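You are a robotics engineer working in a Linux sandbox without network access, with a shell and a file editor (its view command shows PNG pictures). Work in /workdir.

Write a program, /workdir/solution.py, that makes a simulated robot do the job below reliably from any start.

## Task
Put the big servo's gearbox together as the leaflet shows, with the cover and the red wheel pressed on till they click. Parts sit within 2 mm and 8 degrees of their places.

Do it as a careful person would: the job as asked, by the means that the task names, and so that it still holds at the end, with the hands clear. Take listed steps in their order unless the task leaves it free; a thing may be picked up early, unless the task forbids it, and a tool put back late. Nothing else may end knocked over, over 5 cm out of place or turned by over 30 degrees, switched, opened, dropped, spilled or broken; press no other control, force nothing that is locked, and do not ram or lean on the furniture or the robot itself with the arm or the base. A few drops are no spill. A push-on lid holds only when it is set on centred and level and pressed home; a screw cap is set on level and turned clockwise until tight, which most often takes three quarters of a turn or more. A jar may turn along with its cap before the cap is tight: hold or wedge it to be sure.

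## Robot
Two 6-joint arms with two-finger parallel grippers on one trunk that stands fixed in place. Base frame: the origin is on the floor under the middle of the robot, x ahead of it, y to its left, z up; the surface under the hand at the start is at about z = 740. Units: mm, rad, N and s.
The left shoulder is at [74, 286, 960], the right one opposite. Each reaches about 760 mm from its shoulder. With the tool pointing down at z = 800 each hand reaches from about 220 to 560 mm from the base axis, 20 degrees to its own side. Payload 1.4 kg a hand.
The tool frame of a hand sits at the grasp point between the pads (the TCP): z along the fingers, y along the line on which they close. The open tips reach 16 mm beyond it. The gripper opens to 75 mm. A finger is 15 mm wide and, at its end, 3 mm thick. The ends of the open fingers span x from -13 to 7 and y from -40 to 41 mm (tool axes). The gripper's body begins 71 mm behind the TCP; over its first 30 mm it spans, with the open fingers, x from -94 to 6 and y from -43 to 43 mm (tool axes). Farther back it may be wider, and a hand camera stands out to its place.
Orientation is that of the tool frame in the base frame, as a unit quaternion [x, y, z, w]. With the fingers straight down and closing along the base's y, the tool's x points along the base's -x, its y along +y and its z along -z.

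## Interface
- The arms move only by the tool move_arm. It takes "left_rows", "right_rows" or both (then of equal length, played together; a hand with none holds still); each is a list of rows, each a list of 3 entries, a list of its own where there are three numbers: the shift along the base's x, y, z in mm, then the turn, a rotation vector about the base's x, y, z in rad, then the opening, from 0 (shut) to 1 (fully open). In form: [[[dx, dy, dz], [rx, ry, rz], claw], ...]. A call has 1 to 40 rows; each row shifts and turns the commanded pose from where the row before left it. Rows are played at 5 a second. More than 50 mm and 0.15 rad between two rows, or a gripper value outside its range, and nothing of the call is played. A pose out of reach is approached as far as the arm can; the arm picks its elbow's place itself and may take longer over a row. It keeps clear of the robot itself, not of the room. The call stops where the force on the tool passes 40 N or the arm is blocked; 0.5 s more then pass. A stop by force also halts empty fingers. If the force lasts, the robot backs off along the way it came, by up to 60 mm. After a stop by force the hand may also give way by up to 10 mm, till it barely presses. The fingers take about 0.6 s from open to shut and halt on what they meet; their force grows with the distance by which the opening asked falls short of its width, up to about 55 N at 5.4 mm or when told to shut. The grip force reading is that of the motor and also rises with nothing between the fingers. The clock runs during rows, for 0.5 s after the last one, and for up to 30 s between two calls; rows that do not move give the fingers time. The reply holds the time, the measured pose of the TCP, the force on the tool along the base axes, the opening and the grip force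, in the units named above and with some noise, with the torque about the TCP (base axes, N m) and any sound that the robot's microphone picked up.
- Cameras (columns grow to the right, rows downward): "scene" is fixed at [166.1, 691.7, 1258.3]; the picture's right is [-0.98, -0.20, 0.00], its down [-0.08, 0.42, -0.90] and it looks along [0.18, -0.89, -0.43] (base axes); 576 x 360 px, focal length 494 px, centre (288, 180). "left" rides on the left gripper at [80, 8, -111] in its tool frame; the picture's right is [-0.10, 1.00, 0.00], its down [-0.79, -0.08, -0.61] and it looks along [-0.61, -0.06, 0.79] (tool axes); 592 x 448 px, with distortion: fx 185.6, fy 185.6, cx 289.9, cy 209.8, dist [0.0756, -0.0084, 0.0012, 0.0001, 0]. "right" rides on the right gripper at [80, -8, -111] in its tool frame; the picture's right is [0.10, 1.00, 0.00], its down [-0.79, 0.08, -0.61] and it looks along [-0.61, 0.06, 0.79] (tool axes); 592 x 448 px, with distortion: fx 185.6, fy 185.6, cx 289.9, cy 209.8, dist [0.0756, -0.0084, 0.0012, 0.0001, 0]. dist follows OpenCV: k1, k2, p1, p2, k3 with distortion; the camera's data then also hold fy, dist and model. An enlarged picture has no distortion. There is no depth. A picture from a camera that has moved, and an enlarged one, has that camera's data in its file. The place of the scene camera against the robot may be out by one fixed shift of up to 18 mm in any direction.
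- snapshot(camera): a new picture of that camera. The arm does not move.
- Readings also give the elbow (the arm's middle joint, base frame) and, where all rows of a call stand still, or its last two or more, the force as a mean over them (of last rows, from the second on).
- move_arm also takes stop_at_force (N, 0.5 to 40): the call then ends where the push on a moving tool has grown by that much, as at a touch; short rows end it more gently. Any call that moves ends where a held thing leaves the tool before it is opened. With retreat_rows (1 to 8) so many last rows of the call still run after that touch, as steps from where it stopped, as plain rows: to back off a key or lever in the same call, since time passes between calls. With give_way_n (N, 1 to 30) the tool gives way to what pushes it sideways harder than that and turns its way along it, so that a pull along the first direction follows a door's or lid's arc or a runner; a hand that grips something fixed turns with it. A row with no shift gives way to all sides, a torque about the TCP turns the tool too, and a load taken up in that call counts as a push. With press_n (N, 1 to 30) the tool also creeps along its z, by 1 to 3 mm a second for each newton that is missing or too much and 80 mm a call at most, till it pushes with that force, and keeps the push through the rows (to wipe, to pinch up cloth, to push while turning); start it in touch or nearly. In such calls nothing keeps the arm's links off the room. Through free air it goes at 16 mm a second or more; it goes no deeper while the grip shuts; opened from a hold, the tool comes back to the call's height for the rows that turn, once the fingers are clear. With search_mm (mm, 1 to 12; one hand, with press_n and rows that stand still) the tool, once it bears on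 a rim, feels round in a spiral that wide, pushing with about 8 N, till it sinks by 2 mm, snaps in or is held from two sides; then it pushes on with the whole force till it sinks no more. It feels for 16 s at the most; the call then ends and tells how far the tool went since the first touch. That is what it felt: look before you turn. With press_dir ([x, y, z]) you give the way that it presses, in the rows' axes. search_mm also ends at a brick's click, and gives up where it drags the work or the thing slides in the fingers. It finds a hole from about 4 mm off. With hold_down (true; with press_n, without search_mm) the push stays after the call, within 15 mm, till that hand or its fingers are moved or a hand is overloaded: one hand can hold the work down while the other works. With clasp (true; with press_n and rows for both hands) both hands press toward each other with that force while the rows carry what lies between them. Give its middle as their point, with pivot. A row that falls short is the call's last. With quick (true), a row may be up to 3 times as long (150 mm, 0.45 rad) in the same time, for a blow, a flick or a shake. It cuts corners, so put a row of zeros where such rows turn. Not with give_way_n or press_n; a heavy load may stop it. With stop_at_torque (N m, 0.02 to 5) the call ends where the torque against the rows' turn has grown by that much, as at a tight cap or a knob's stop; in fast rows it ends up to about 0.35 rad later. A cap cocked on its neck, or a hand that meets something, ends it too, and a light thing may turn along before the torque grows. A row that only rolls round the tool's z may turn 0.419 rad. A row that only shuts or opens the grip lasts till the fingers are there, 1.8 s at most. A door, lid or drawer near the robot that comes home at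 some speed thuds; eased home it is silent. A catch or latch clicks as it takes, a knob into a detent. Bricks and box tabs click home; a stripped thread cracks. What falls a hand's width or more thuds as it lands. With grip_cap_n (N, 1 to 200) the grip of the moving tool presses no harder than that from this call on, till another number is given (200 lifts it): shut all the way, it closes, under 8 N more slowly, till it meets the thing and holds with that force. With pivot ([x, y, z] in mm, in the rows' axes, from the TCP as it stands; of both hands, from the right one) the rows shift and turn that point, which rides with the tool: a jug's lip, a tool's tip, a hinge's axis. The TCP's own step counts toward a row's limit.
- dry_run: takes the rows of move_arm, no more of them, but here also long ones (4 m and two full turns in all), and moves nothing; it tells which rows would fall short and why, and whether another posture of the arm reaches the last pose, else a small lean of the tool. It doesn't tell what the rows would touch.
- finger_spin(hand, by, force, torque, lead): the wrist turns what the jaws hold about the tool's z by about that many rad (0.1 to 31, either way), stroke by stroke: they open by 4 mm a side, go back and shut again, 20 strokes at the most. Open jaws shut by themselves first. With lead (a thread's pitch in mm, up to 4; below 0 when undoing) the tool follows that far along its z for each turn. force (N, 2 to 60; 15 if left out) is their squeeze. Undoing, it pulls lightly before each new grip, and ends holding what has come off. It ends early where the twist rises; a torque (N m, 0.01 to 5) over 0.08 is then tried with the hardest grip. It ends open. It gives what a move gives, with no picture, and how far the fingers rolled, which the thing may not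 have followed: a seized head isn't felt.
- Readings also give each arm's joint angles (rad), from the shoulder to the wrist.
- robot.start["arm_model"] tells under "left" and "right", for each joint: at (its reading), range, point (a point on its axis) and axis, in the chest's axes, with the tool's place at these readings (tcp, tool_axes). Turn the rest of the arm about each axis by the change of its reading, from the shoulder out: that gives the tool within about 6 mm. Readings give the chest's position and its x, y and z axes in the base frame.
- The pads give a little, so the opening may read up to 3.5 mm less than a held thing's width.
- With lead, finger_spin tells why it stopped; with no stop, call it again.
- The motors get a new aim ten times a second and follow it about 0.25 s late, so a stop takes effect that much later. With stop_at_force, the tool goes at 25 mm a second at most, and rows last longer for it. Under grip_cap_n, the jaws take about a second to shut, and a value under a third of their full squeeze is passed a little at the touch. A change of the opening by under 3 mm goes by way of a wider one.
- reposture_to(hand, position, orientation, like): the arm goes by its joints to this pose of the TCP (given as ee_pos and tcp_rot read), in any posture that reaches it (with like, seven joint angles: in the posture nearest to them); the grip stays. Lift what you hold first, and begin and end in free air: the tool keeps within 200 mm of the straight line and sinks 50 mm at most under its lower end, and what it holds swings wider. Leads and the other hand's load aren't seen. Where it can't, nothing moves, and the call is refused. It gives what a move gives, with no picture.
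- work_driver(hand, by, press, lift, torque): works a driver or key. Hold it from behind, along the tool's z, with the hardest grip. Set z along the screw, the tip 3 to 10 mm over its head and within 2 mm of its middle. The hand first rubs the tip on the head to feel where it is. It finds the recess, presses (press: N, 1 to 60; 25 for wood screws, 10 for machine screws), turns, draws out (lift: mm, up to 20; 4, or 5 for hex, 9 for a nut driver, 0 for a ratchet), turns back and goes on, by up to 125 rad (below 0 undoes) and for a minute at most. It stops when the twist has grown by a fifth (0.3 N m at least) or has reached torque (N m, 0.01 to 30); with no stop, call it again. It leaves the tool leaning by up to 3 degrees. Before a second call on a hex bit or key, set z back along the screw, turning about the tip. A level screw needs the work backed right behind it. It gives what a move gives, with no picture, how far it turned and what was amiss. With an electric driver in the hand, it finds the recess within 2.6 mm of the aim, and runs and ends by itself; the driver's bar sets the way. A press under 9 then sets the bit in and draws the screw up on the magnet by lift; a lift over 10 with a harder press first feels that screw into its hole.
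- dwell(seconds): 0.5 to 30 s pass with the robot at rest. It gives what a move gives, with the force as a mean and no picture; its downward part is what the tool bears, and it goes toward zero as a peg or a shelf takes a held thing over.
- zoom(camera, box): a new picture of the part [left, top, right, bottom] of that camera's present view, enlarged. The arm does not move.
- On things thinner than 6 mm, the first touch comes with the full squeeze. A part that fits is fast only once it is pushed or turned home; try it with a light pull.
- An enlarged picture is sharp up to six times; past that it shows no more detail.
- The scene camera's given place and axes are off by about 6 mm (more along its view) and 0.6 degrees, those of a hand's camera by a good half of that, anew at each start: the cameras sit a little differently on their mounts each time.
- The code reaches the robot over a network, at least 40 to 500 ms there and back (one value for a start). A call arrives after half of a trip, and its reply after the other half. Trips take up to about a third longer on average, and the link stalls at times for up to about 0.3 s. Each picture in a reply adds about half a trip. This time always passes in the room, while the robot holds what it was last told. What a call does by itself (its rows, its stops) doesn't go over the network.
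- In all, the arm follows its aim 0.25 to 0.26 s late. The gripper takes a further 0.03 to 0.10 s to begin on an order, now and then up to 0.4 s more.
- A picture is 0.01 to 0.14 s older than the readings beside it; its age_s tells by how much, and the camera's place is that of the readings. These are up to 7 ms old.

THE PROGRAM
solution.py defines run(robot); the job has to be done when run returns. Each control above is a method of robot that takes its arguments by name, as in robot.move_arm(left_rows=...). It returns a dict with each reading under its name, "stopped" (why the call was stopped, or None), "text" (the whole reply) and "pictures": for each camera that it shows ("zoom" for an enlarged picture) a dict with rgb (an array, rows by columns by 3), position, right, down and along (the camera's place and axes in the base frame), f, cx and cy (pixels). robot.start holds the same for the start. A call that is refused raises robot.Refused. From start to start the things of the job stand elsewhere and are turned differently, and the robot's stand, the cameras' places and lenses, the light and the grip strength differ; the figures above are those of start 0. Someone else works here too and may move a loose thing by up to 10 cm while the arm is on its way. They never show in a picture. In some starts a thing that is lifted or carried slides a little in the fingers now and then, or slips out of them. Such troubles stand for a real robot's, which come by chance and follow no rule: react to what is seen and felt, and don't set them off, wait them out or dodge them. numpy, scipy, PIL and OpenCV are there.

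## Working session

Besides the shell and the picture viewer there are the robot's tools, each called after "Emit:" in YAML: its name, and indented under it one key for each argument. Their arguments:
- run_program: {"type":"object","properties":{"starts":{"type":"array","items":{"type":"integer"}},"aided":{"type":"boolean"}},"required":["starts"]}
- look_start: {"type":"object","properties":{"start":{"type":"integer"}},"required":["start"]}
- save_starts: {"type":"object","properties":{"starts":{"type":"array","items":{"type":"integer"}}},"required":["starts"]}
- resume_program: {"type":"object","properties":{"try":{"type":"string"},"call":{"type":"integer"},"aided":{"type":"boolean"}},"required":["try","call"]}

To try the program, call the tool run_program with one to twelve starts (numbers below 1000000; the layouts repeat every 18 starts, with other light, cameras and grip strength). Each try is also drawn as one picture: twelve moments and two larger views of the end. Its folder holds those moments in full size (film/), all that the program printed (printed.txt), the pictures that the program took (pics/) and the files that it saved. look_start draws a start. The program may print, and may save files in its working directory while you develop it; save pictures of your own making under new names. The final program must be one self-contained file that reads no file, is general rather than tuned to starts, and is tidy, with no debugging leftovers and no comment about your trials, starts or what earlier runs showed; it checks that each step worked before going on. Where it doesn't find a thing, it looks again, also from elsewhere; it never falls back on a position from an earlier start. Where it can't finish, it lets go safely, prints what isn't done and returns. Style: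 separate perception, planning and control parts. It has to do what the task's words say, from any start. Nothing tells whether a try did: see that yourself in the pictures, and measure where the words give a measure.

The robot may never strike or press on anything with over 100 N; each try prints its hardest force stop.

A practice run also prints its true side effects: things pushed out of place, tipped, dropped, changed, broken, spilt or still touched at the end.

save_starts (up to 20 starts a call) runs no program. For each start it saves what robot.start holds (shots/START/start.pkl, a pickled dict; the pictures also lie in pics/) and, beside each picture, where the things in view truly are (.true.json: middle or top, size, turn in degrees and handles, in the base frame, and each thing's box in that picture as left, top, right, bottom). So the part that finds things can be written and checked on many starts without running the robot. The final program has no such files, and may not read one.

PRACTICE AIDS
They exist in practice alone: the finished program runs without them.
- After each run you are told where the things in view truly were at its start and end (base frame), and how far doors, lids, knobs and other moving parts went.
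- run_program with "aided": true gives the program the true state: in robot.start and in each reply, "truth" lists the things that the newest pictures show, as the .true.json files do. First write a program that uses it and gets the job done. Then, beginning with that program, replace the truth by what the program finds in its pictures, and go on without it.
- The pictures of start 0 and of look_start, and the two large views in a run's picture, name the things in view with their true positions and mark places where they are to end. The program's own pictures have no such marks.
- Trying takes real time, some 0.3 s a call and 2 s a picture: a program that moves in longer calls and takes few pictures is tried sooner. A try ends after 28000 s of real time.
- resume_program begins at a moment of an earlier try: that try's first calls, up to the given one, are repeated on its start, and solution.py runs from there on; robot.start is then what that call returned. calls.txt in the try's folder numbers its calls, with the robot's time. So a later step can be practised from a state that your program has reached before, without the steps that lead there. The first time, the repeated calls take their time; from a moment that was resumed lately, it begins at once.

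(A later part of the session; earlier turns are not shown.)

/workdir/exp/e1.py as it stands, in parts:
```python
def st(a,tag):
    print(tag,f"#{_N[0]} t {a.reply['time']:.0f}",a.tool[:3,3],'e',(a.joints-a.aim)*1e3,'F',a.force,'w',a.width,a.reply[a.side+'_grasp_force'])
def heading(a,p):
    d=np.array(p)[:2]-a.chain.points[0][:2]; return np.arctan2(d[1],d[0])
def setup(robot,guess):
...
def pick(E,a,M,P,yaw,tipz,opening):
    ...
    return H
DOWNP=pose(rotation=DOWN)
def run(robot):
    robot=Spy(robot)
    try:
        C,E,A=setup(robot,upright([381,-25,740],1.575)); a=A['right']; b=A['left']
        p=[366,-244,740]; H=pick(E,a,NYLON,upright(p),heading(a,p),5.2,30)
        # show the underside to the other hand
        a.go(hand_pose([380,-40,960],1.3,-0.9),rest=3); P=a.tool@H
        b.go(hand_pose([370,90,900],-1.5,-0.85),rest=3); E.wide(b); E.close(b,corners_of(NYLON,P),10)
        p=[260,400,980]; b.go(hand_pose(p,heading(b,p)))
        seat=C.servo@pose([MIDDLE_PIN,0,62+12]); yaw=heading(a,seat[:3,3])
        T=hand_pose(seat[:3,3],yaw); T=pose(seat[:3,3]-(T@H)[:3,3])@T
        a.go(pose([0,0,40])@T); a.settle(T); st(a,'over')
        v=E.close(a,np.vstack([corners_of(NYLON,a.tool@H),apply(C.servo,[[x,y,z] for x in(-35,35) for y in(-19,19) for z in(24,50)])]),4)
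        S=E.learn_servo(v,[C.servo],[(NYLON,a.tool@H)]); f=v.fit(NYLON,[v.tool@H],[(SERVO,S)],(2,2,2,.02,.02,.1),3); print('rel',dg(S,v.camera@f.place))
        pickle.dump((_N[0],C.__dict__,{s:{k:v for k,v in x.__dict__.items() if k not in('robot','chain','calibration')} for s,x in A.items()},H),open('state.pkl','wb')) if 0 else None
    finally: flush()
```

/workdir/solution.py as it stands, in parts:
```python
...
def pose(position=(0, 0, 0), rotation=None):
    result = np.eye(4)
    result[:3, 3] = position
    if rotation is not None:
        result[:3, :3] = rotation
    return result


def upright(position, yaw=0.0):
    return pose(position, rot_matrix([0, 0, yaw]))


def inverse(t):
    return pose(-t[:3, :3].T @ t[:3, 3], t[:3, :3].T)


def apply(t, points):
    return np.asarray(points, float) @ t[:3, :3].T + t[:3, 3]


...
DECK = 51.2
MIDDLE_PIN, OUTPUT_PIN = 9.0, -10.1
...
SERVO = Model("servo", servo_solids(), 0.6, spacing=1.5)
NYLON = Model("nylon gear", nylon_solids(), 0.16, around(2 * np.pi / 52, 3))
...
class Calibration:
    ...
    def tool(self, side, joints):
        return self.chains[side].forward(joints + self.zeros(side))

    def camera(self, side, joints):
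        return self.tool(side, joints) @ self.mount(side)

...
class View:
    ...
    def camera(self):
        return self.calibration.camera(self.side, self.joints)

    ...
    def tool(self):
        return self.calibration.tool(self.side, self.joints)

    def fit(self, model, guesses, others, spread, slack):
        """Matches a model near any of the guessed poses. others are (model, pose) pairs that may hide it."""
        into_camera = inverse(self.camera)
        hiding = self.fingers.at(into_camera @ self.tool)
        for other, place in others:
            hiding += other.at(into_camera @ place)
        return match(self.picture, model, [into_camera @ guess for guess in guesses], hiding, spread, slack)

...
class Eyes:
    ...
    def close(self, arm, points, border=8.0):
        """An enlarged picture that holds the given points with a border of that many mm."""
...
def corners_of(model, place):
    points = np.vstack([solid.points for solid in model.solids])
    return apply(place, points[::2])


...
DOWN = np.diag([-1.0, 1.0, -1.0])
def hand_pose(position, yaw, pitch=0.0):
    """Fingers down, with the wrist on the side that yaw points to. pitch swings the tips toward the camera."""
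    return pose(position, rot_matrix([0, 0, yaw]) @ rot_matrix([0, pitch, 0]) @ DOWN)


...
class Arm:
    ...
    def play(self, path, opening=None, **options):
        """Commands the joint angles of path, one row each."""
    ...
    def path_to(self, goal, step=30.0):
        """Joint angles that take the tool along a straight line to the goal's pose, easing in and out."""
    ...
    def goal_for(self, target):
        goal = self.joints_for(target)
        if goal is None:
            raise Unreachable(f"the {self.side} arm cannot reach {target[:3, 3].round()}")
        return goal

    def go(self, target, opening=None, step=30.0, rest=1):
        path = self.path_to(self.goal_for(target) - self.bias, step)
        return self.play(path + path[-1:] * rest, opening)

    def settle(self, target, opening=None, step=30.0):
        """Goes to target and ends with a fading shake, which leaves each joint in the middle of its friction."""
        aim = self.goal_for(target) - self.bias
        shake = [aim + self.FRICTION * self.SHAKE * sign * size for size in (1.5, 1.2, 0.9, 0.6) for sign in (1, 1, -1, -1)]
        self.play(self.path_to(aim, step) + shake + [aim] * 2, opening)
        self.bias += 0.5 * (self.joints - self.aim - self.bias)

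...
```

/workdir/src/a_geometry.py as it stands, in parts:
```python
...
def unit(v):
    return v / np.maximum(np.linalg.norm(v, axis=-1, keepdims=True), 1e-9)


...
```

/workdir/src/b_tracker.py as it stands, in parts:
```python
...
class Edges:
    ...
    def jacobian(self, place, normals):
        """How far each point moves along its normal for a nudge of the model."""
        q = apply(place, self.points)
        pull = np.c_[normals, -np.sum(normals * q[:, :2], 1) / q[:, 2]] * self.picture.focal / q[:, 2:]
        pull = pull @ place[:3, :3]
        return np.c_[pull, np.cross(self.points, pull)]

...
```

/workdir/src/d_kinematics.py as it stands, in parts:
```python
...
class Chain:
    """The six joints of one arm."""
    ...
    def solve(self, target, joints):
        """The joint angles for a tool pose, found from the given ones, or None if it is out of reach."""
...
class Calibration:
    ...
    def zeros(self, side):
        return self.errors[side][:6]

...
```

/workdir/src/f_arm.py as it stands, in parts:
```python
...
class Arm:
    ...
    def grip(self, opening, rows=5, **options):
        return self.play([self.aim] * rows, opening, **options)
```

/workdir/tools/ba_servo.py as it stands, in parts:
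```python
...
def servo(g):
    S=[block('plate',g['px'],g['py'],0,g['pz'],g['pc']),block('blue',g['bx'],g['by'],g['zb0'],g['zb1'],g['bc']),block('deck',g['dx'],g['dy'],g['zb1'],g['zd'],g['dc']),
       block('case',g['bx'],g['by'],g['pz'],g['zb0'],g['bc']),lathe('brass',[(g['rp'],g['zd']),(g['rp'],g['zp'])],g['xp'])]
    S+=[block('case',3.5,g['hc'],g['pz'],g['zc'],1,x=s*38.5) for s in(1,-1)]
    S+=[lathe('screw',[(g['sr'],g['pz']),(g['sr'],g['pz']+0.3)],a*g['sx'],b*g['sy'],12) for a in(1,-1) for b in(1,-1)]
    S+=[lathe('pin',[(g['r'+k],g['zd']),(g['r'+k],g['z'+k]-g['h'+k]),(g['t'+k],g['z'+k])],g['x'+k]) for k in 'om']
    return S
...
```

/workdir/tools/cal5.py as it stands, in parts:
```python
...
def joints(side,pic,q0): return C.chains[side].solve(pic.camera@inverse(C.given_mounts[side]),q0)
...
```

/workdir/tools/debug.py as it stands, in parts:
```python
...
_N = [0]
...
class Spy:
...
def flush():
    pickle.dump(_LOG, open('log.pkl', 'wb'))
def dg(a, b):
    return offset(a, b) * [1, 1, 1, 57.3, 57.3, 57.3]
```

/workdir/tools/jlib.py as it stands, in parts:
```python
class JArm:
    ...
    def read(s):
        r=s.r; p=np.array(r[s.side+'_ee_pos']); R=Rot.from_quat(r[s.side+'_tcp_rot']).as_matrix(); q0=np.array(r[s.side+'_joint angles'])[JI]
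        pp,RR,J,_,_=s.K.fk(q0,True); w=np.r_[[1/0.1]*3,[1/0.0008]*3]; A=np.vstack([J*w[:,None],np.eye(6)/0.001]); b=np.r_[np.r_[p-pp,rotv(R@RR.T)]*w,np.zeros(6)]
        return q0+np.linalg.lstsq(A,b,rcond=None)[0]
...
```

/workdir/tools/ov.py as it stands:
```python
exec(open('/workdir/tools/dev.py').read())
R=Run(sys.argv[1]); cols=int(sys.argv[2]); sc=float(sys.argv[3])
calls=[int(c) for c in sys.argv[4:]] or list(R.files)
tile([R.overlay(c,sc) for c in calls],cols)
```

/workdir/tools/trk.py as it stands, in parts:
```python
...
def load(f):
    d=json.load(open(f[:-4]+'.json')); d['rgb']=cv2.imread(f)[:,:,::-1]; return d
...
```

View /workdir/view/a.png

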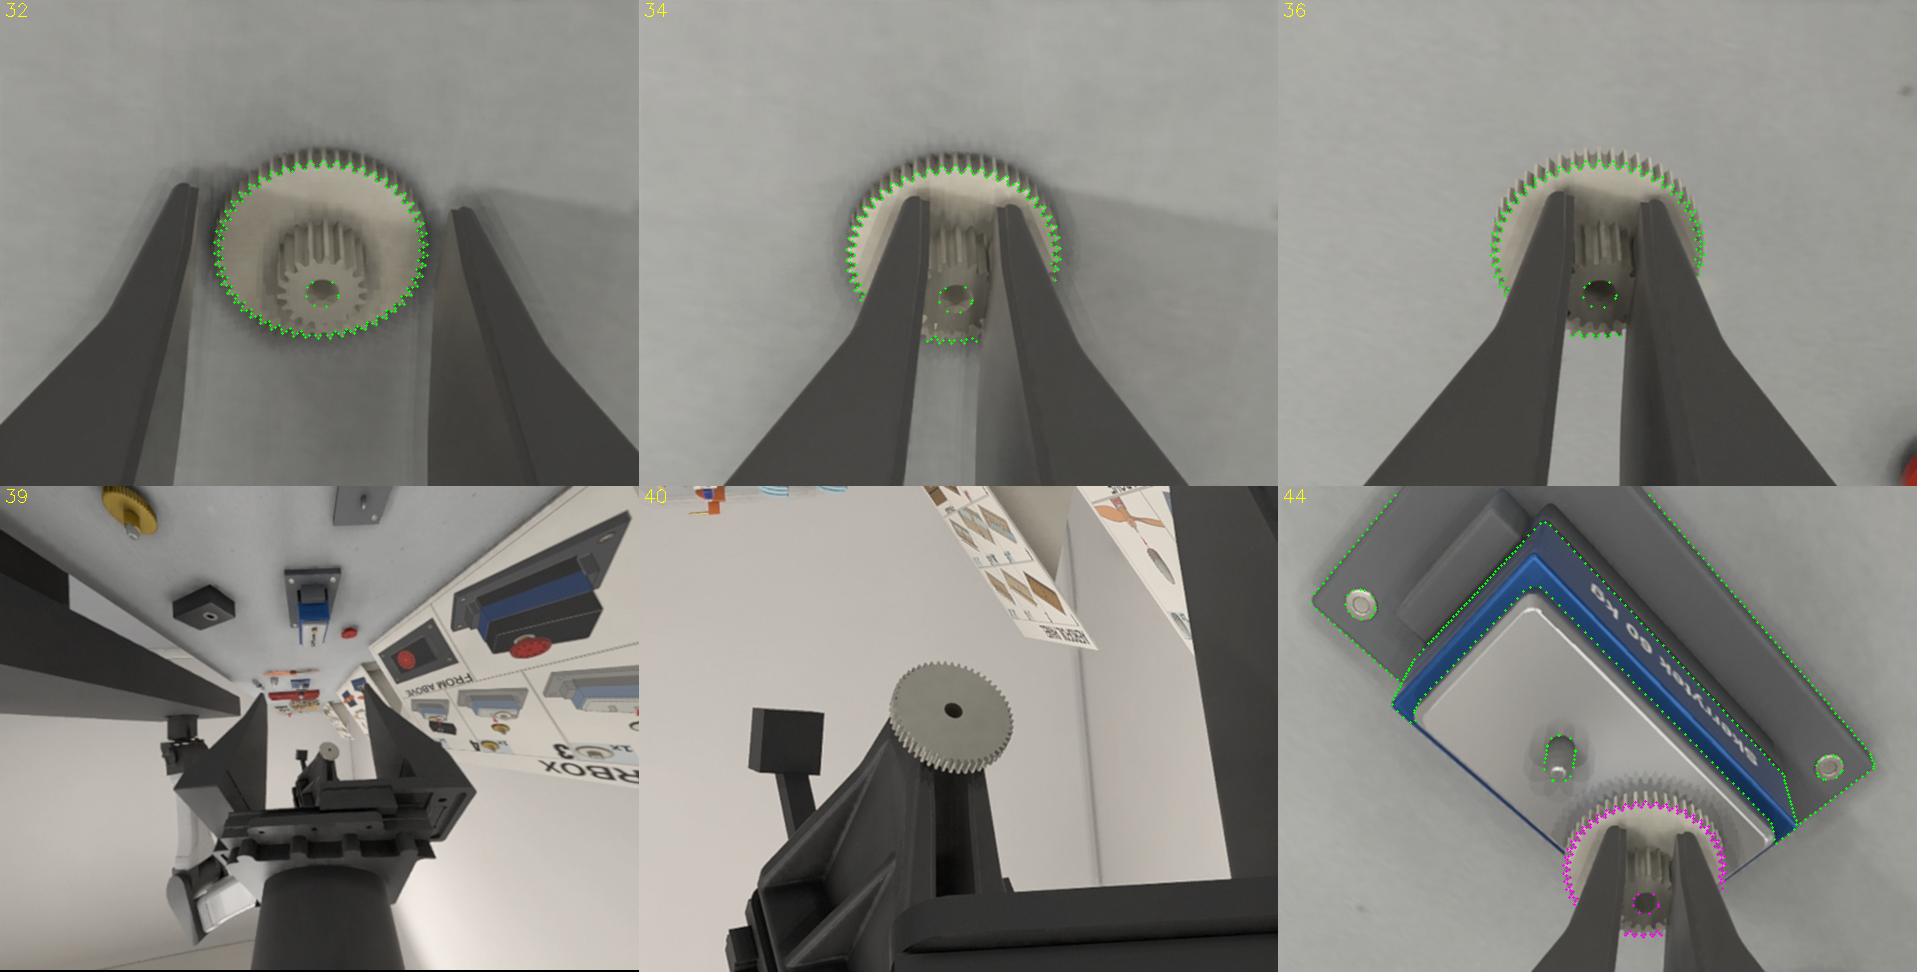

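```bash
cd /workdir && cat >> tools/debug.py <<'EOF'
import io as _io, base64 as _b64, zlib as _zlib
class _P(pickle.Pickler):
    def persistent_id(self, o):
        if isinstance(o, Spy): return ('robot', '')
        if isinstance(o, (type, Model)) or type(o).__name__ in ('Part', 'function'):
            for k, v in globals().items():
                if v is o and k[0] != '_' and getattr(o, '__module__', __name__) == __name__: return ('global', k)
        if isinstance(o, np.ndarray) and o.size > 100000: return ('none', '')
def checkpoint(obj):
    with open(f'state_{_N[0]}.pkl', 'wb') as f: _P(f).dump((_N[0], obj))
    print('checkpoint', _N[0])
def restore(robot):
    class U(pickle.Unpickler):
        def persistent_load(self, p): return robot if p[0] == 'robot' else None if p[0] == 'none' else globals()[p[1]]
    n, obj = U(_io.BytesIO(_zlib.decompress(_b64.b64decode(_STATE)))).load(); _N[0] = n
    return obj
EOF
cat > tools/build.sh <<'EOF'
#!/bin/bash
# build.sh exp1.py [exp2.py ...] [state.pkl] -> development build;  build.sh final -> final build
cd /workdir
if [ "$1" = final ]; then cat src/[a-y]_*.py > solution.py; else
cat src/[a-y]_*.py tools/debug.py > solution.py
for f in "$@"; do case $f in *.py) cat $f >> solution.py;; *.pkl) python3 -c "import zlib,base64;print('_STATE=',base64.b64encode(zlib.compress(open('$f','rb').read())))" >> solution.py;; esac; done
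fi
python3 -c "import ast;ast.parse(open('solution.py').read())" && wc -l solution.py
EOF
python3 - <<'EOF'
s=open('exp/e1.py').read()
a=s.index("DOWNP=pose(rotation=DOWN)")
open('exp/base.py','w').write(s[:a]+'''DOWNP=pose(rotation=DOWN)
BODY=np.array([[x,y,z] for x in(-35,35) for y in(-19,19) for z in(24,50)])
def both(E,a,M,H,S=None,inst=()):
    C=E.calibration; S=C.servo if S is None else S
    v=E.close(a,np.vstack([corners_of(M,a.tool@H),apply(S,BODY)]),4)
    f=v.fit(SERVO,[S],[(M,a.tool@H)]+[(m,S@p) for m,p in inst],(3,3,3,.02,.02,.02),6); S=v.camera@f.place
    f=v.fit(M,[v.tool@H],[(SERVO,S)]+[(m,S@p) for m,p in inst],(2,2,2,.02,.02,.1),3); H=inverse(v.tool)@v.camera@f.place
    return S,H
''')
open('exp/e1.py','w').write('''
def run(robot):
    robot=Spy(robot)
    try:
        C,E,A=setup(robot,upright([381,-25,740],1.575)); a=A['right']; b=A['left']; checkpoint((C,E,A))
        p=[366,-244,740]; H=pick(E,a,NYLON,upright(p),heading(a,p),6.0,30)
        seat=C.servo@pose([MIDDLE_PIN,0,62+12]); yaw=heading(a,seat[:3,3])
        T=hand_pose(seat[:3,3],yaw); T=pose(seat[:3,3]-(T@H)[:3,3])@T
        a.go(pose([0,0,40])@T); a.settle(T); st(a,'over')
        S,H=both(E,a,NYLON,H); checkpoint((C,E,A,S,H))
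        for off in([2.0,1.0],[-2.5,1.5],[0.5,-1.5]):
            seat=S@pose([MIDDLE_PIN+off[0],off[1],62+7]); T=pose(seat[:3,3]-(T@H)[:3,3])@T
            a.settle(T); S,H=both(E,a,NYLON,H); print('rel',dg(S@pose([MIDDLE_PIN,0,DECK]),a.tool@H))
            aim=a.goal_for(pose([0,0,-7])@T)-a.bias; a.play(a.path_to(aim,3)+[aim]); st(a,'near'); print('rel',dg(S@pose([MIDDLE_PIN,0,DECK]),a.tool@H))
            r=a.play([a.aim]*3,press_n=6,search_mm=4); print(r['text']); st(a,'searched'); print('rel',dg(S@pose([MIDDLE_PIN,0,DECK]),a.tool@H))
            S,H=both(E,a,NYLON,H); print('rel',dg(S@pose([MIDDLE_PIN,0,DECK]),a.tool@H),'held',dg(DOWNP,H))
            a.aim=a.joints.copy(); a.go(pose([0,0,30])@a.tool,step=5,rest=3); st(a,'up')
    finally: flush()
''')
EOF
tools/build.sh exp/base.py exp/e1.py
```

```text
853 solution.py
```

Emit:
run_program:
  starts: [0]
  aided: true

```text
start 0: the program ran to its end; ended at 215 s after 56 calls; force stops 0; side effects: sv first is still touched; picture: runs/012_start0/film.png
truly, at the start (base frame, mm): nylon gear middle [366.0, -244.0, 746.0], turned -35.0 degrees; output gear middle [247.0, 86.0, 753.0], turned -68.0 degrees; gear cover middle [244.0, -28.0, 751.0], turned 28.0 degrees; servo wheel middle [459.0, -116.0, 745.0], turned -132.0 degrees; new propeller middle [345.0, -350.0, 746.0], turned 0.0 degrees; spinner nut middle [280.0, -415.0, 755.0], turned -90.0 degrees; cracked propeller middle [215.0, -490.0, 746.0], turned -90.0 degrees; leaflet middle [659.0, -6.0, 873.0], turned -103.0 degrees
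truly, at the end (base frame, mm): nylon gear middle [372.0, -34.0, 800.0], turned -4.0 degrees; output gear middle [247.0, 86.0, 753.0], turned -68.0 degrees; gear cover middle [244.0, -28.0, 751.0], turned 28.0 degrees; servo wheel middle [459.0, -116.0, 745.0], turned -132.0 degrees; leaflet middle [659.0, -6.0, 873.0], turned -103.0 degrees; new propeller middle [345.0, -350.0, 746.0], turned 0.0 degrees; spinner nut middle [280.0, -415.0, 755.0], turned -90.0 degrees
2, -0.4, -0.7]
chest position: [-0.1, 0.2, 959.9]
chest axes: [[1.0, 0.0, 0.0], [0.0, 1.0, 0.0], [0.0, 0.0, 1.0]]
searched #48 t 177 [374.15 -29.64 826.05] e [  1.21 -42.12  82.16 -67.07  -7.38   6.57] F [1.36 1.48 7.19] w 8.3 26.7
rel [ -0.68   4.74  13.32  -1.38  -1.62 -58.15]
   fit#49 servo share 0.98 n 346 moved [-1.82  1.11 -0.78  0.44  0.29 -0.11] 0.3s
   fit#49 nylon gear share 0.47 n 159 moved [-0.11 -0.07  0.23  0.04  0.24  0.04] 0.4s
rel [ -0.48   3.32  13.49  -1.31  -1.81 -58.22] held [  2.09  -0.27 -21.8   -0.78   1.11  -8.98]
up #50 t 182 [355.51 -45.59 834.38] e [-1.31 49.03 46.24 27.39 -4.85 -1.09] F [-0.63 -0.65 -1.1 ] w 8.3 27.2
   fit#52 servo share 0.92 n 326 moved [-1.69 -0.2   0.23  0.33  0.2  -0.14] 0.3s
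   fit#52 nylon gear share 0.53 n 160 moved [-0.39 -0.1   0.51  0.24  0.14  0.47] 0.4s
rel [-14.61  15.98   6.64   1.01   5.56 -57.19]
near #53 t 191 [366.23 -39.74 819.57] e [ 2.31 25.46 38.78 60.57  7.12 -1.77] F [-0.9 -0.3  0. ] w 8.3 26.4
rel [-12.32  13.82   6.4    0.75   5.   -57.19]
time: 209.2
left_ee_pos: [263.6, 387.4, 987.0]
left_tcp_rot: [-0.25, 0.968, -0.034, -0.005]
left_wrist_force: [0.1, -0.7, -0.4]
left_mean force: [-0.17, -0.15, -0.09]
left_ft_torque: [0.0, 0.0, 0.03]
left_grip_width: 75.0
left_grasp_force: 0.1
left_joint angles: [-0.463, -0.007, 0.0, 1.81, 1.36, 1.508, 0.044]
left_elbow: [74.5, 307.0, 1223.6]
right_ee_pos: [369.1, -30.3, 815.0]
right_tcp_rot: [-0.35, 0.937, 0.009, -0.005]
right_wrist_force: [0.7, 3.7, 11.0]
right_mean force: [-0.32, 0.23, 6.68]
right_ft_torque: [-0.12, -0.02, -0.02]
right_grip_width: 8.3
right_grasp_force: 27.3
right_joint angles: [0.71, 0.838, 0.0, 1.302, 1.005, 1.55, -0.005]
right_elbow: [224.1, -161.2, 1136.2]
right joints allow a turn about the tool's z of: [2.094, -2.094]
the right tool went since the first touch: [-1.6, -1.4, -4.1]
chest position: [-0.2, 0.2, 959.9]
chest axes: [[1.0, 0.0, 0.0001], [0.0, 1.0, 0.0], [-0.0001, 0.0, 1.0]]
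searched #54 t 209 [365.11 -41.87 814.15] e [ -4.99 -23.98 141.24 -37.73  -5.82  -4.49] F [-0.32  0.23  6.68] w 8.3 27.3
rel [-13.59  14.34   1.     0.55   2.19 -57.5 ]
   fit#55 servo share 0.92 n 304 moved [-1.84 -1.32 -1.13  0.12  0.13 -0.19] 0.3s
   fit#55 nylon gear share 0.90 n 156 moved [ 1.95  0.27  0.99  0.21 -2.25  0.35] 0.1s
rel [-12.86  14.17   3.2   -0.25   0.2  -57.11] held [  3.69  -0.32 -20.33  -0.47  -1.03  -8.15]
up #56 t 215 [364.58 -44.22 818.23] e [ -4.17  56.75  62.   -55.    -2.2   -0.83] F [-0.93  0.24 -1.74] w 8.3 26.5
```

```bash
cd /workdir; ls runs/012_start0; sed -n '/^over/,$p' runs/012_start0/printed.txt | grep -v "^left_\|^chest\|^right_j\|^right_el"
```

```text
calls.txt
film
film.png
log.pkl
pics
printed.txt
solution.py
state_22.pkl
state_38.pkl
over #37 t 118 [377.03 -30.09 834.01] e [-3.64  9.46  3.28  1.74 -2.24 -0.55] F [ 0.1 -0.6 -0.4] w 8.3 27.0
   fit#38 servo share 0.98 n 371 moved [0.27 0.33 0.63 0.21 0.11 0.06] 0.4s
   fit#38 nylon gear share 0.81 n 156 moved [-0.15 -0.04  0.18 -0.01 -0.04 -0.04] 0.4s
checkpoint 38
   fit#40 servo share 0.97 n 349 moved [-0.12 -0.69  0.15  0.21  0.02 -0.08] 0.5s
   fit#40 nylon gear share 0.85 n 156 moved [ 0.01 -0.   -0.01  0.01  0.07 -0.  ] 0.7s
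rel [  0.87   3.02  16.71  -0.8    0.98 -57.98]
near #41 t 127 [376.17 -26.48 830.29] e [-2.48 -5.17  3.51 11.    1.55  2.06] F [ 0.  -0.7 -0.5] w 8.3 26.5
rel [  1.91   1.88  16.99  -0.83   0.85 -58.05]
time: 145.8
right_ee_pos: [386.3, -9.3, 823.9]
right_tcp_rot: [-0.354, 0.934, 0.021, 0.041]
right_wrist_force: [-2.0, -1.7, 6.2]
right_mean force: [0.81, 0.99, 6.47]
right_ft_torque: [-0.03, -0.01, 0.01]
right_grip_width: 8.3
right_grasp_force: 26.8
right joints allow a turn about the tool's z of: [2.094, -2.094]
the right tool went since the first touch: [2.0, 2.1, -3.4]
searched #42 t 146 [382.8  -20.95 822.54] e [  -0.56  -35.57   80.05 -106.52    4.93   -7.17] F [0.81 0.99 6.47] w 8.3 26.8
rel [  8.49  -5.9    9.59  -2.47  -3.1  -57.43]
   fit#43 servo share 0.96 n 358 moved [-0.82 -0.24 -1.24  0.31  0.04 -0.2 ] 0.3s
   fit#43 nylon gear share 0.38 n 157 moved [-0.85 -1.16 -0.52 -0.09  0.14  2.31] 0.4s
rel [  7.29  -5.56  10.3   -2.61  -2.9  -55.07] held [  2.59  -1.37 -22.14  -0.88   0.84  -6.56]
up #44 t 151 [375.04 -27.9  831.96] e [-2.6  46.11 27.24 -5.54 -1.44 -1.48] F [-1.83 -1.76 -0.96] w 8.3 27.0
   fit#46 servo share 0.97 n 353 moved [-0.88 -1.04 -0.69  0.23  0.08 -0.16] 0.4s
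   fit#46 nylon gear share 0.40 n 159 moved [-0.51  1.1   0.12  0.06  0.05 -2.46] 0.6s
rel [ -1.06   5.02  14.17   0.19   1.61 -57.98]
near #47 t 159 [375.91 -28.52 826.98] e [ -1.64  26.75 -36.22  39.86 -14.09   1.35] F [2.1 2.  8. ] w 8.3 26.9
rel [ -0.26   4.04  14.11   0.16   1.47 -58.  ]
time: 176.7
right_ee_pos: [377.9, -18.0, 827.4]
right_tcp_rot: [-0.349, 0.937, 0.02, 0.027]
right_wrist_force: [2.3, 2.5, 7.0]
right_mean force: [1.36, 1.48, 7.19]
right_ft_torque: [0.02, -0.07, 0.03]
right_grip_width: 8.3
right_grasp_force: 26.7
right joints allow a turn about the tool's z of: [2.094, -2.094]
the right tool went since the first touch: [0.2, -0.4, -0.7]
searched #48 t 177 [374.15 -29.64 826.05] e [  1.21 -42.12  82.16 -67.07  -7.38   6.57] F [1.36 1.48 7.19] w 8.3 26.7
rel [ -0.68   4.74  13.32  -1.38  -1.62 -58.15]
   fit#49 servo share 0.98 n 346 moved [-1.82  1.11 -0.78  0.44  0.29 -0.11] 0.3s
   fit#49 nylon gear share 0.47 n 159 moved [-0.11 -0.07  0.23  0.04  0.24  0.04] 0.4s
rel [ -0.48   3.32  13.49  -1.31  -1.81 -58.22] held [  2.09  -0.27 -21.8   -0.78   1.11  -8.98]
up #50 t 182 [355.51 -45.59 834.38] e [-1.31 49.03 46.24 27.39 -4.85 -1.09] F [-0.63 -0.65 -1.1 ] w 8.3 27.2
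   fit#52 servo share 0.92 n 326 moved [-1.69 -0.2   0.23  0.33  0.2  -0.14] 0.3s
   fit#52 nylon gear share 0.53 n 160 moved [-0.39 -0.1   0.51  0.24  0.14  0.47] 0.4s
rel [-14.61  15.98   6.64   1.01   5.56 -57.19]
near #53 t 191 [366.23 -39.74 819.57] e [ 2.31 25.46 38.78 60.57  7.12 -1.77] F [-0.9 -0.3  0. ] w 8.3 26.4
rel [-12.32  13.82   6.4    0.75   5.   -57.19]
time: 209.2
right_ee_pos: [369.1, -30.3, 815.0]
right_tcp_rot: [-0.35, 0.937, 0.009, -0.005]
right_wrist_force: [0.7, 3.7, 11.0]
right_mean force: [-0.32, 0.23, 6.68]
right_ft_torque: [-0.12, -0.02, -0.02]
right_grip_width: 8.3
right_grasp_force: 27.3
right joints allow a turn about the tool's z of: [2.094, -2.094]
the right tool went since the first touch: [-1.6, -1.4, -4.1]
searched #54 t 209 [365.11 -41.87 814.15] e [ -4.99 -23.98 141.24 -37.73  -5.82  -4.49] F [-0.32  0.23  6.68] w 8.3 27.3
rel [-13.59  14.34   1.     0.55   2.19 -57.5 ]
   fit#55 servo share 0.92 n 304 moved [-1.84 -1.32 -1.13  0.12  0.13 -0.19] 0.3s
   fit#55 nylon gear share 0.90 n 156 moved [ 1.95  0.27  0.99  0.21 -2.25  0.35] 0.1s
rel [-12.86  14.17   3.2   -0.25   0.2  -57.11] held [  3.69  -0.32 -20.33  -0.47  -1.03  -8.15]
up #56 t 215 [364.58 -44.22 818.23] e [ -4.17  56.75  62.   -55.    -2.2   -0.83] F [-0.93  0.24 -1.74] w 8.3 26.5
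```

```bash
cd /workdir && cat > tools/stiff.py <<'EOF'
exec(open('/workdir/tools/dev.py').read())
for r,s in(('007_start0',0),('007_start1',1),('008_start0',0),('006_start0',0)):
    st=pickle.load(open(f'shots/{s}/start.pkl','rb')); L=pickle.load(open(f'runs/{r}/log.pkl','rb')); X=[];Y=[]
    for d in L:
        if 'qc' not in d: continue
        side=d['side']; ch=Chain(st,side); _,J=ch.jacobian(d['q']); J[:3]/=1000
        F=np.r_[d.get(side+'_mean force',d[side+'_wrist_force']),d[side+'_ft_torque']]; X.append(d['q']-d['qc']); Y.append(J.T@F)
    X=np.array(X);Y=np.array(Y); print(r,len(X))
    for j in range(6):
        A=np.c_[X[:,j],np.ones(len(X))]; c=np.linalg.lstsq(A,Y[:,j],rcond=None)[0]; print('  j',j,'k',c.round(3),'res',np.std(A@c-Y[:,j]).round(3),'sd',Y[:,j].std().round(3),'all',np.linalg.lstsq(np.c_[X,np.ones(len(X))],Y[:,j],rcond=None)[0].round(1))
EOF
python3 tools/stiff.py; python3 tools/ov.py 012 3 1.08 38 40 43 46 49 52
```

```text
007_start0 196
  j 0 k [4.73 0.  ] res 0.223 sd 0.224 all [16.9  0.1  5.6  0.4 -0.9 -2.1  0. ]
  j 1 k [-8.4   0.05] res 0.355 sd 0.375 all [-14.5   2.6  26.4   3.3  -5.6   0.6  -0.1]
  j 2 k [53.75 -0.16] res 0.437 sd 0.633 all [-32.3 -10.4  42.   14.  -11.9   2.5  -0.2]
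  j 3 k [-39.32  -0.04] res 0.456 sd 0.524 all [-27.  -14.3  30.3  14.8  -9.4   2.8  -0.1]
  j 4 k [1.17 0.  ] res 0.087 sd 0.088 all [-7.4  0.3 -1.2 -0.8  2.1  0.2 -0. ]
  j 5 k [2.52 0.01] res 0.039 sd 0.044 all [ 4.8  0.1 -0.8 -0.   0.3  1.4  0. ]
007_start1 196
  j 0 k [9.23 0.03] res 0.207 sd 0.209 all [ 8.1 -0.8  0.6  3.2  0.6 -1.7  0. ]
  j 1 k [-6.42  0.06] res 0.356 sd 0.373 all [ 0.6  0.7 34.8 10.9 -8.   3.2  0. ]
  j 2 k [62.61 -0.15] res 0.447 sd 0.649 all [  0.7 -12.2  52.8  13.6  -8.9   4.5  -0. ]
  j 3 k [-28.57  -0.15] res 0.49 sd 0.537 all [  0.  -15.   36.4   8.6  -5.7   4.5  -0. ]
  j 4 k [ 0.18 -0.  ] res 0.085 sd 0.085 all [-6.3  0.2  1.1 -0.7  2.5 -0.2 -0. ]
  j 5 k [2.85 0.01] res 0.035 sd 0.04 all [ 1.8  0.3 -1.4  0.1  0.2  1.4  0. ]
008_start0 97
  j 0 k [-27.12  -0.03] res 0.065 sd 0.07 all [-11.4   1.3   3.6  -0.   -6.5   0.5  -0. ]
  j 1 k [-22.29  -0.  ] res 0.253 sd 0.302 all [-26.6 -11.6  28.9  23.1  12.3   4.8  -0. ]
  j 2 k [41.38  0.03] res 0.414 sd 0.536 all [-51.2 -40.8  41.3  50.   25.1  -2.   -0. ]
  j 3 k [-36.62   0.08] res 0.377 sd 0.416 all [-43.2 -39.1  28.   42.4  25.4  -1.2  -0. ]
  j 4 k [5.42 0.01] res 0.03 sd 0.034 all [-1.4  0.1  0.9  2.2  4.2  1.4  0. ]
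  j 5 k [-0.07 -0.  ] res 0.024 sd 0.024 all [ 1.   1.6 -1.1 -1.9 -2.6  0.7 -0. ]
006_start0 2
  j 0 k [-53.9    0.05] res 0.0 sd 0.25 all [-0.6 -3.2  3.4 -2.6 -2.  -1.  -0. ]
  j 1 k [-24.07   0.33] res 0.0 sd 0.567 all [-1.4 -7.2  7.8 -5.8 -4.6 -2.2  0.4]
  j 2 k [40.94  0.11] res 0.0 sd 1.035 all [ -2.6 -13.2  14.2 -10.6  -8.3  -4.    0.3]
  j 3 k [-35.78   0.2 ] res 0.0 sd 0.676 all [-1.7 -8.6  9.3 -6.9 -5.4 -2.6  0.3]
  j 4 k [7.16 0.04] res 0.0 sd 0.106 all [ 0.3  1.4 -1.5  1.1  0.9  0.4  0.1]
  j 5 k [-0.12  0.01] res 0.0 sd 0.001 all [-0. -0.  0. -0. -0. -0.  0.]
```

View /workdir/view/a.png

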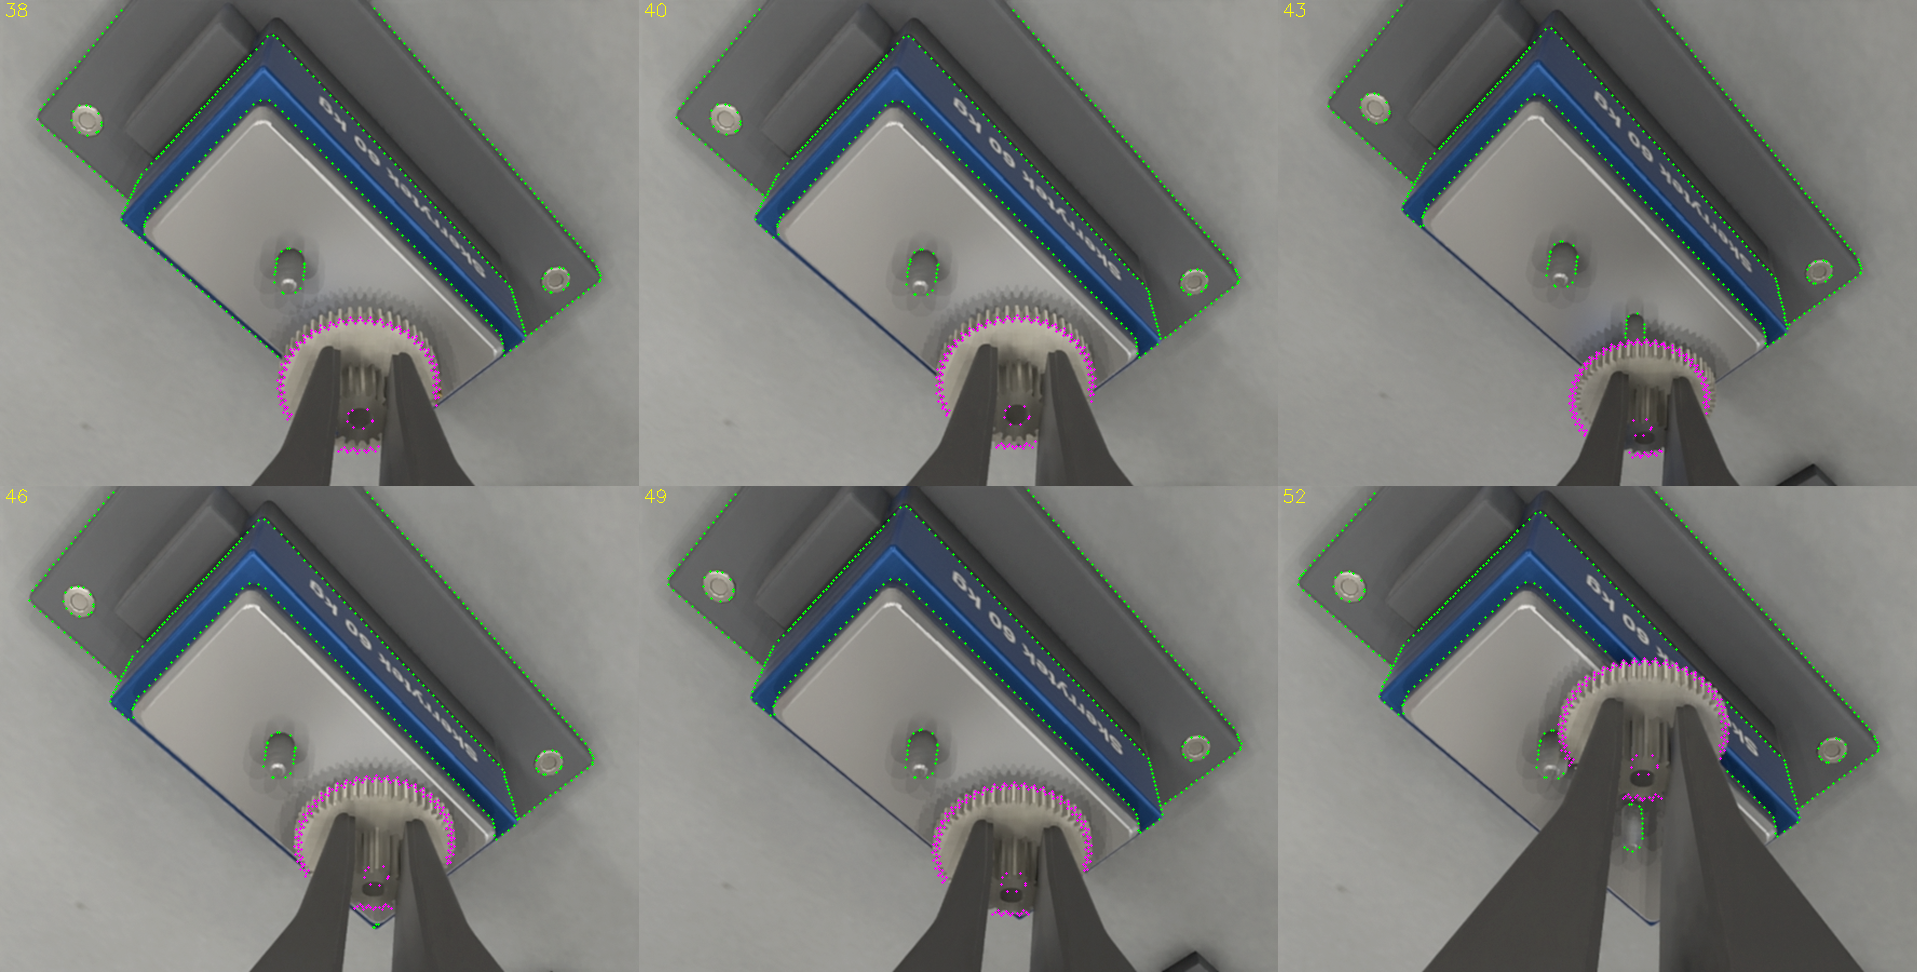

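```bash
cd /workdir && cat > exp/e2.py <<'EOF'
BAND=np.array([0.006,0.028,0.018,0.014,0.014,0.013])
USE=[0,1,3]
def steer(a,point,target,tol=(0.5,0.35,0.6),steps=8,preload=0.015,show=True):
    """point in tool frame -> target in base"""
    for i in range(steps):
        p=apply(a.tool,point); _,J=a.chain.jacobian(a.joints+a.calibration.zeros(a.side),p)
        tan=unit(J[:3,0]); rad=np.cross(tan,[0,0,1]); rad*=np.sign(rad@(p-a.chain.points[0])); R=np.array([rad,tan,[0,0,1]])
        e=R@(target-p); u=a.aim+a.bias-a.joints
        if show: print(f'  #{_N[0]} err',e,'u',u*1e3,'F',a.force)
        if (np.abs(e)<tol).all(): return True
        d=np.linalg.solve(R@J[:3][:,USE],e); lever=np.linalg.norm(J[:3][:,USE],axis=0)
        if getattr(a,'contact',False): d[2]=e[0]/(R@J[:3])[0,3]
        new=np.zeros(6)
        for j,dj,l,t in zip(USE,d,lever,(tol[1],tol[2],tol[0])):
            if abs(dj*l)<t*0.7: new[j]=np.clip(u[j],-0.6*BAND[j],0.6*BAND[j]); continue
            s=np.sign(dj); new[j]=s*min(max(s*u[j],0.75*BAND[j])+abs(dj)*0.8,BAND[j]*1.3+max(preload,abs(dj)))
        aim=a.joints-a.bias+new; a.play([(a.aim+aim)/2,aim,aim])
    return False
def run(robot):
    robot=Spy(robot)
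    try:
        C,E,A,S,H=restore(robot); a=A['right']; a.grip(0,3,grip_cap_n=200); T=a.tool
        for k in range(4):
            top=S@pose([MIDDLE_PIN,0,61.8])
            def rel(): print('rel',dg(top,a.tool@H),'held',dg(DOWNP,H))
            if k: a.settle(T); S,H=both(E,a,NYLON,H); top=S@pose([MIDDLE_PIN,0,61.8])
            rel(); steer(a,H[:3,3],apply(top,[0,0,2.5]),tol=(0.8,0.5,1.0)); rel()
            S,H=both(E,a,NYLON,H); top=S@pose([MIDDLE_PIN,0,61.8]); rel()
            steer(a,H[:3,3],apply(top,[0,0,2.0]),tol=(0.8,0.35,1.2)); rel(); print('land')
            a.contact=True; ok=steer(a,H[:3,3],apply(top,[0,0,-3]),tol=(2,2,1.2),steps=3); rel()
            if not ok: steer(a,H[:3,3],apply(top,[0,0,-3]),tol=(0.4,0.4,1.2),steps=5); rel()
            a.contact=False
            S,H=both(E,a,NYLON,H); top=S@pose([MIDDLE_PIN,0,61.8]); rel()
            steer(a,H[:3,3],apply(top,[0,0,12]),tol=(2,2,3),steps=3,show=False)
    finally: flush()
EOF
tools/build.sh exp/base.py exp/e2.py runs/012_start0/state_38.pkl
```

```text
871 solution.py
```

Emit:
resume_program:
  try: "012_start0"
  call: 38
  aided: true

```text
start 0: the program ran to its end; ended at 276 s after 97 calls; force stops 0; side effects: sv first is still touched; picture: runs/013_start0/film.png
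truly, at the start (base frame, mm): nylon gear middle [366.0, -244.0, 746.0], turned -35.0 degrees; output gear middle [247.0, 86.0, 753.0], turned -68.0 degrees; gear cover middle [244.0, -28.0, 751.0], turned 28.0 degrees; servo wheel middle [459.0, -116.0, 745.0], turned -132.0 degrees; new propeller middle [345.0, -350.0, 746.0], turned 0.0 degrees; spinner nut middle [280.0, -415.0, 755.0], turned -90.0 degrees; cracked propeller middle [215.0, -490.0, 746.0], turned -90.0 degrees; leaflet middle [659.0, -6.0, 873.0], turned -103.0 degrees
truly, at the end (base frame, mm): nylon gear middle [385.0, -20.0, 817.0], turned -5.0 degrees; output gear middle [247.0, 86.0, 753.0], turned -68.0 degrees; gear cover middle [244.0, -28.0, 751.0], turned 28.0 degrees; servo wheel middle [459.0, -116.0, 745.0], turned -132.0 degrees; leaflet middle [659.0, -6.0, 873.0], turned -103.0 degrees; new propeller middle [345.0, -350.0, 746.0], turned 0.0 degrees; spinner nut middle [280.0, -415.0, 755.0], turned -90.0 degrees
01 -4.07 -0.43  1.03] F [-0.2  0.4  0.6]
  #114 err [-0.67 -0.37 -0.98] u [ 3.59 33.35 -0.18 10.82  1.66 -0.23] F [-1.6 -2.3  2. ]
rel [  0.71  -0.26   3.48   0.03   0.96 -57.63] held [  3.9   -0.23 -20.96  -0.05   0.61  -8.55]
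   fit#115 servo share 0.98 n 350 moved [ 0.17  1.21 -0.51  0.41  0.16  0.11] 0.5s
   fit#115 nylon gear share 0.78 n 152 moved [ 0.16  0.04 -0.28 -0.1   0.15 -0.03] 0.6s
rel [  0.01  -1.42   3.5   -0.13   0.95 -57.86] held [  4.06  -0.22 -21.24  -0.14   0.76  -8.58]
  #115 err [-1.09  0.92 -1.49] u [ 3.75 35.7  -5.63 13.52  1.29 -0.32] F [-1.6 -2.3  2. ]
  #116 err [-2.23  0.44 -1.56] u [ 6.09 35.19  7.09  6.05  2.24  0.08] F [-0.7 -1.4  4. ]
  #117 err [-1.85  0.44 -1.56] u [ 6.16 39.61 -1.65 15.31 -1.88 -0.75] F [-1.1 -1.6  2.9]
  #118 err [-1.29  0.41 -1.67] u [ 6.52 40.33  4.72 12.5  -0.45  2.13] F [-2.  -1.6  1.4]
  #119 err [-1.35  0.33 -1.57] u [ 7.14 43.44  0.36 14.41 -0.   -0.16] F [-2.1 -3.   3.5]
  #120 err [-1.38  0.27 -1.49] u [ 7.45 41.18  9.15  8.59 -0.46 -0.3 ] F [-2.1 -3.4  2.4]
  #121 err [-1.35  0.12 -1.5 ] u [ 7.92 42.25  3.64  9.45  0.71 -0.04] F [-1.8 -3.4  3.9]
  #122 err [-1.5   0.24 -1.5 ] u [ 3.88 44.77  1.3  12.11 -0.    0.28] F [-2.2 -3.6  3.7]
rel [  0.75  -1.18   3.53   0.08   1.7  -57.69] held [  4.06  -0.22 -21.24  -0.14   0.76  -8.58]
land
  #123 err [-1.43  0.22 -6.51] u [ 4.42 45.37  4.48 10.4  -1.17 -0.54] F [-1.7 -1.5  3.4]
  #124 err [-1.18  0.27 -6.42] u [ 4.27 48.58  5.5   9.24  1.41  0.7 ] F [-2.2 -1.7  3.8]
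  #125 err [-1.37  0.22 -6.34] u [ 3.01 47.68  6.81  3.19 -1.16 -0.58] F [-1.7 -2.6  3.8]
rel [  1.25  -2.11   3.48   0.38   2.23 -57.68] held [  4.06  -0.22 -21.24  -0.14   0.76  -8.58]
  #126 err [-2.46  0.45 -6.46] u [ 4.1  42.09 17.48 -8.42  1.4   1.12] F [-1.  -1.2  5.5]
  #127 err [-1.44  0.18 -6.38] u [ 4.4  51.48  0.49 14.08 -0.47  0.94] F [-2.1 -2.2  4.6]
  #128 err [-1.44  0.18 -6.38] u [ 3.6  51.81  0.   18.5   0.    0.  ] F [-1.1 -0.6  4.3]
  #129 err [-1.43  0.04 -6.47] u [ 3.3  51.96  0.12 22.65  0.   -0.3 ] F [ 0.5 -0.5  4.9]
  #130 err [-0.91  0.23 -6.41] u [ 3.51 43.08 14.42 12.68 -0.9  -1.62] F [-1.3 -2.2  4.2]
rel [  1.09  -1.31   3.46   0.64   3.26 -57.66] held [  4.06  -0.22 -21.24  -0.14   0.76  -8.58]
   fit#132 servo share 0.96 n 396 moved [ 0.44  1.15 -0.68  0.42  0.19  0.13] 0.5s
   fit#132 nylon gear share 0.83 n 152 moved [ 0.01 -0.02 -0.01 -0.09 -0.   -0.06] 0.6s
rel [  0.04  -0.64   3.49   0.52   3.22 -57.77] held [  4.07  -0.24 -21.25  -0.23   0.77  -8.64]
```

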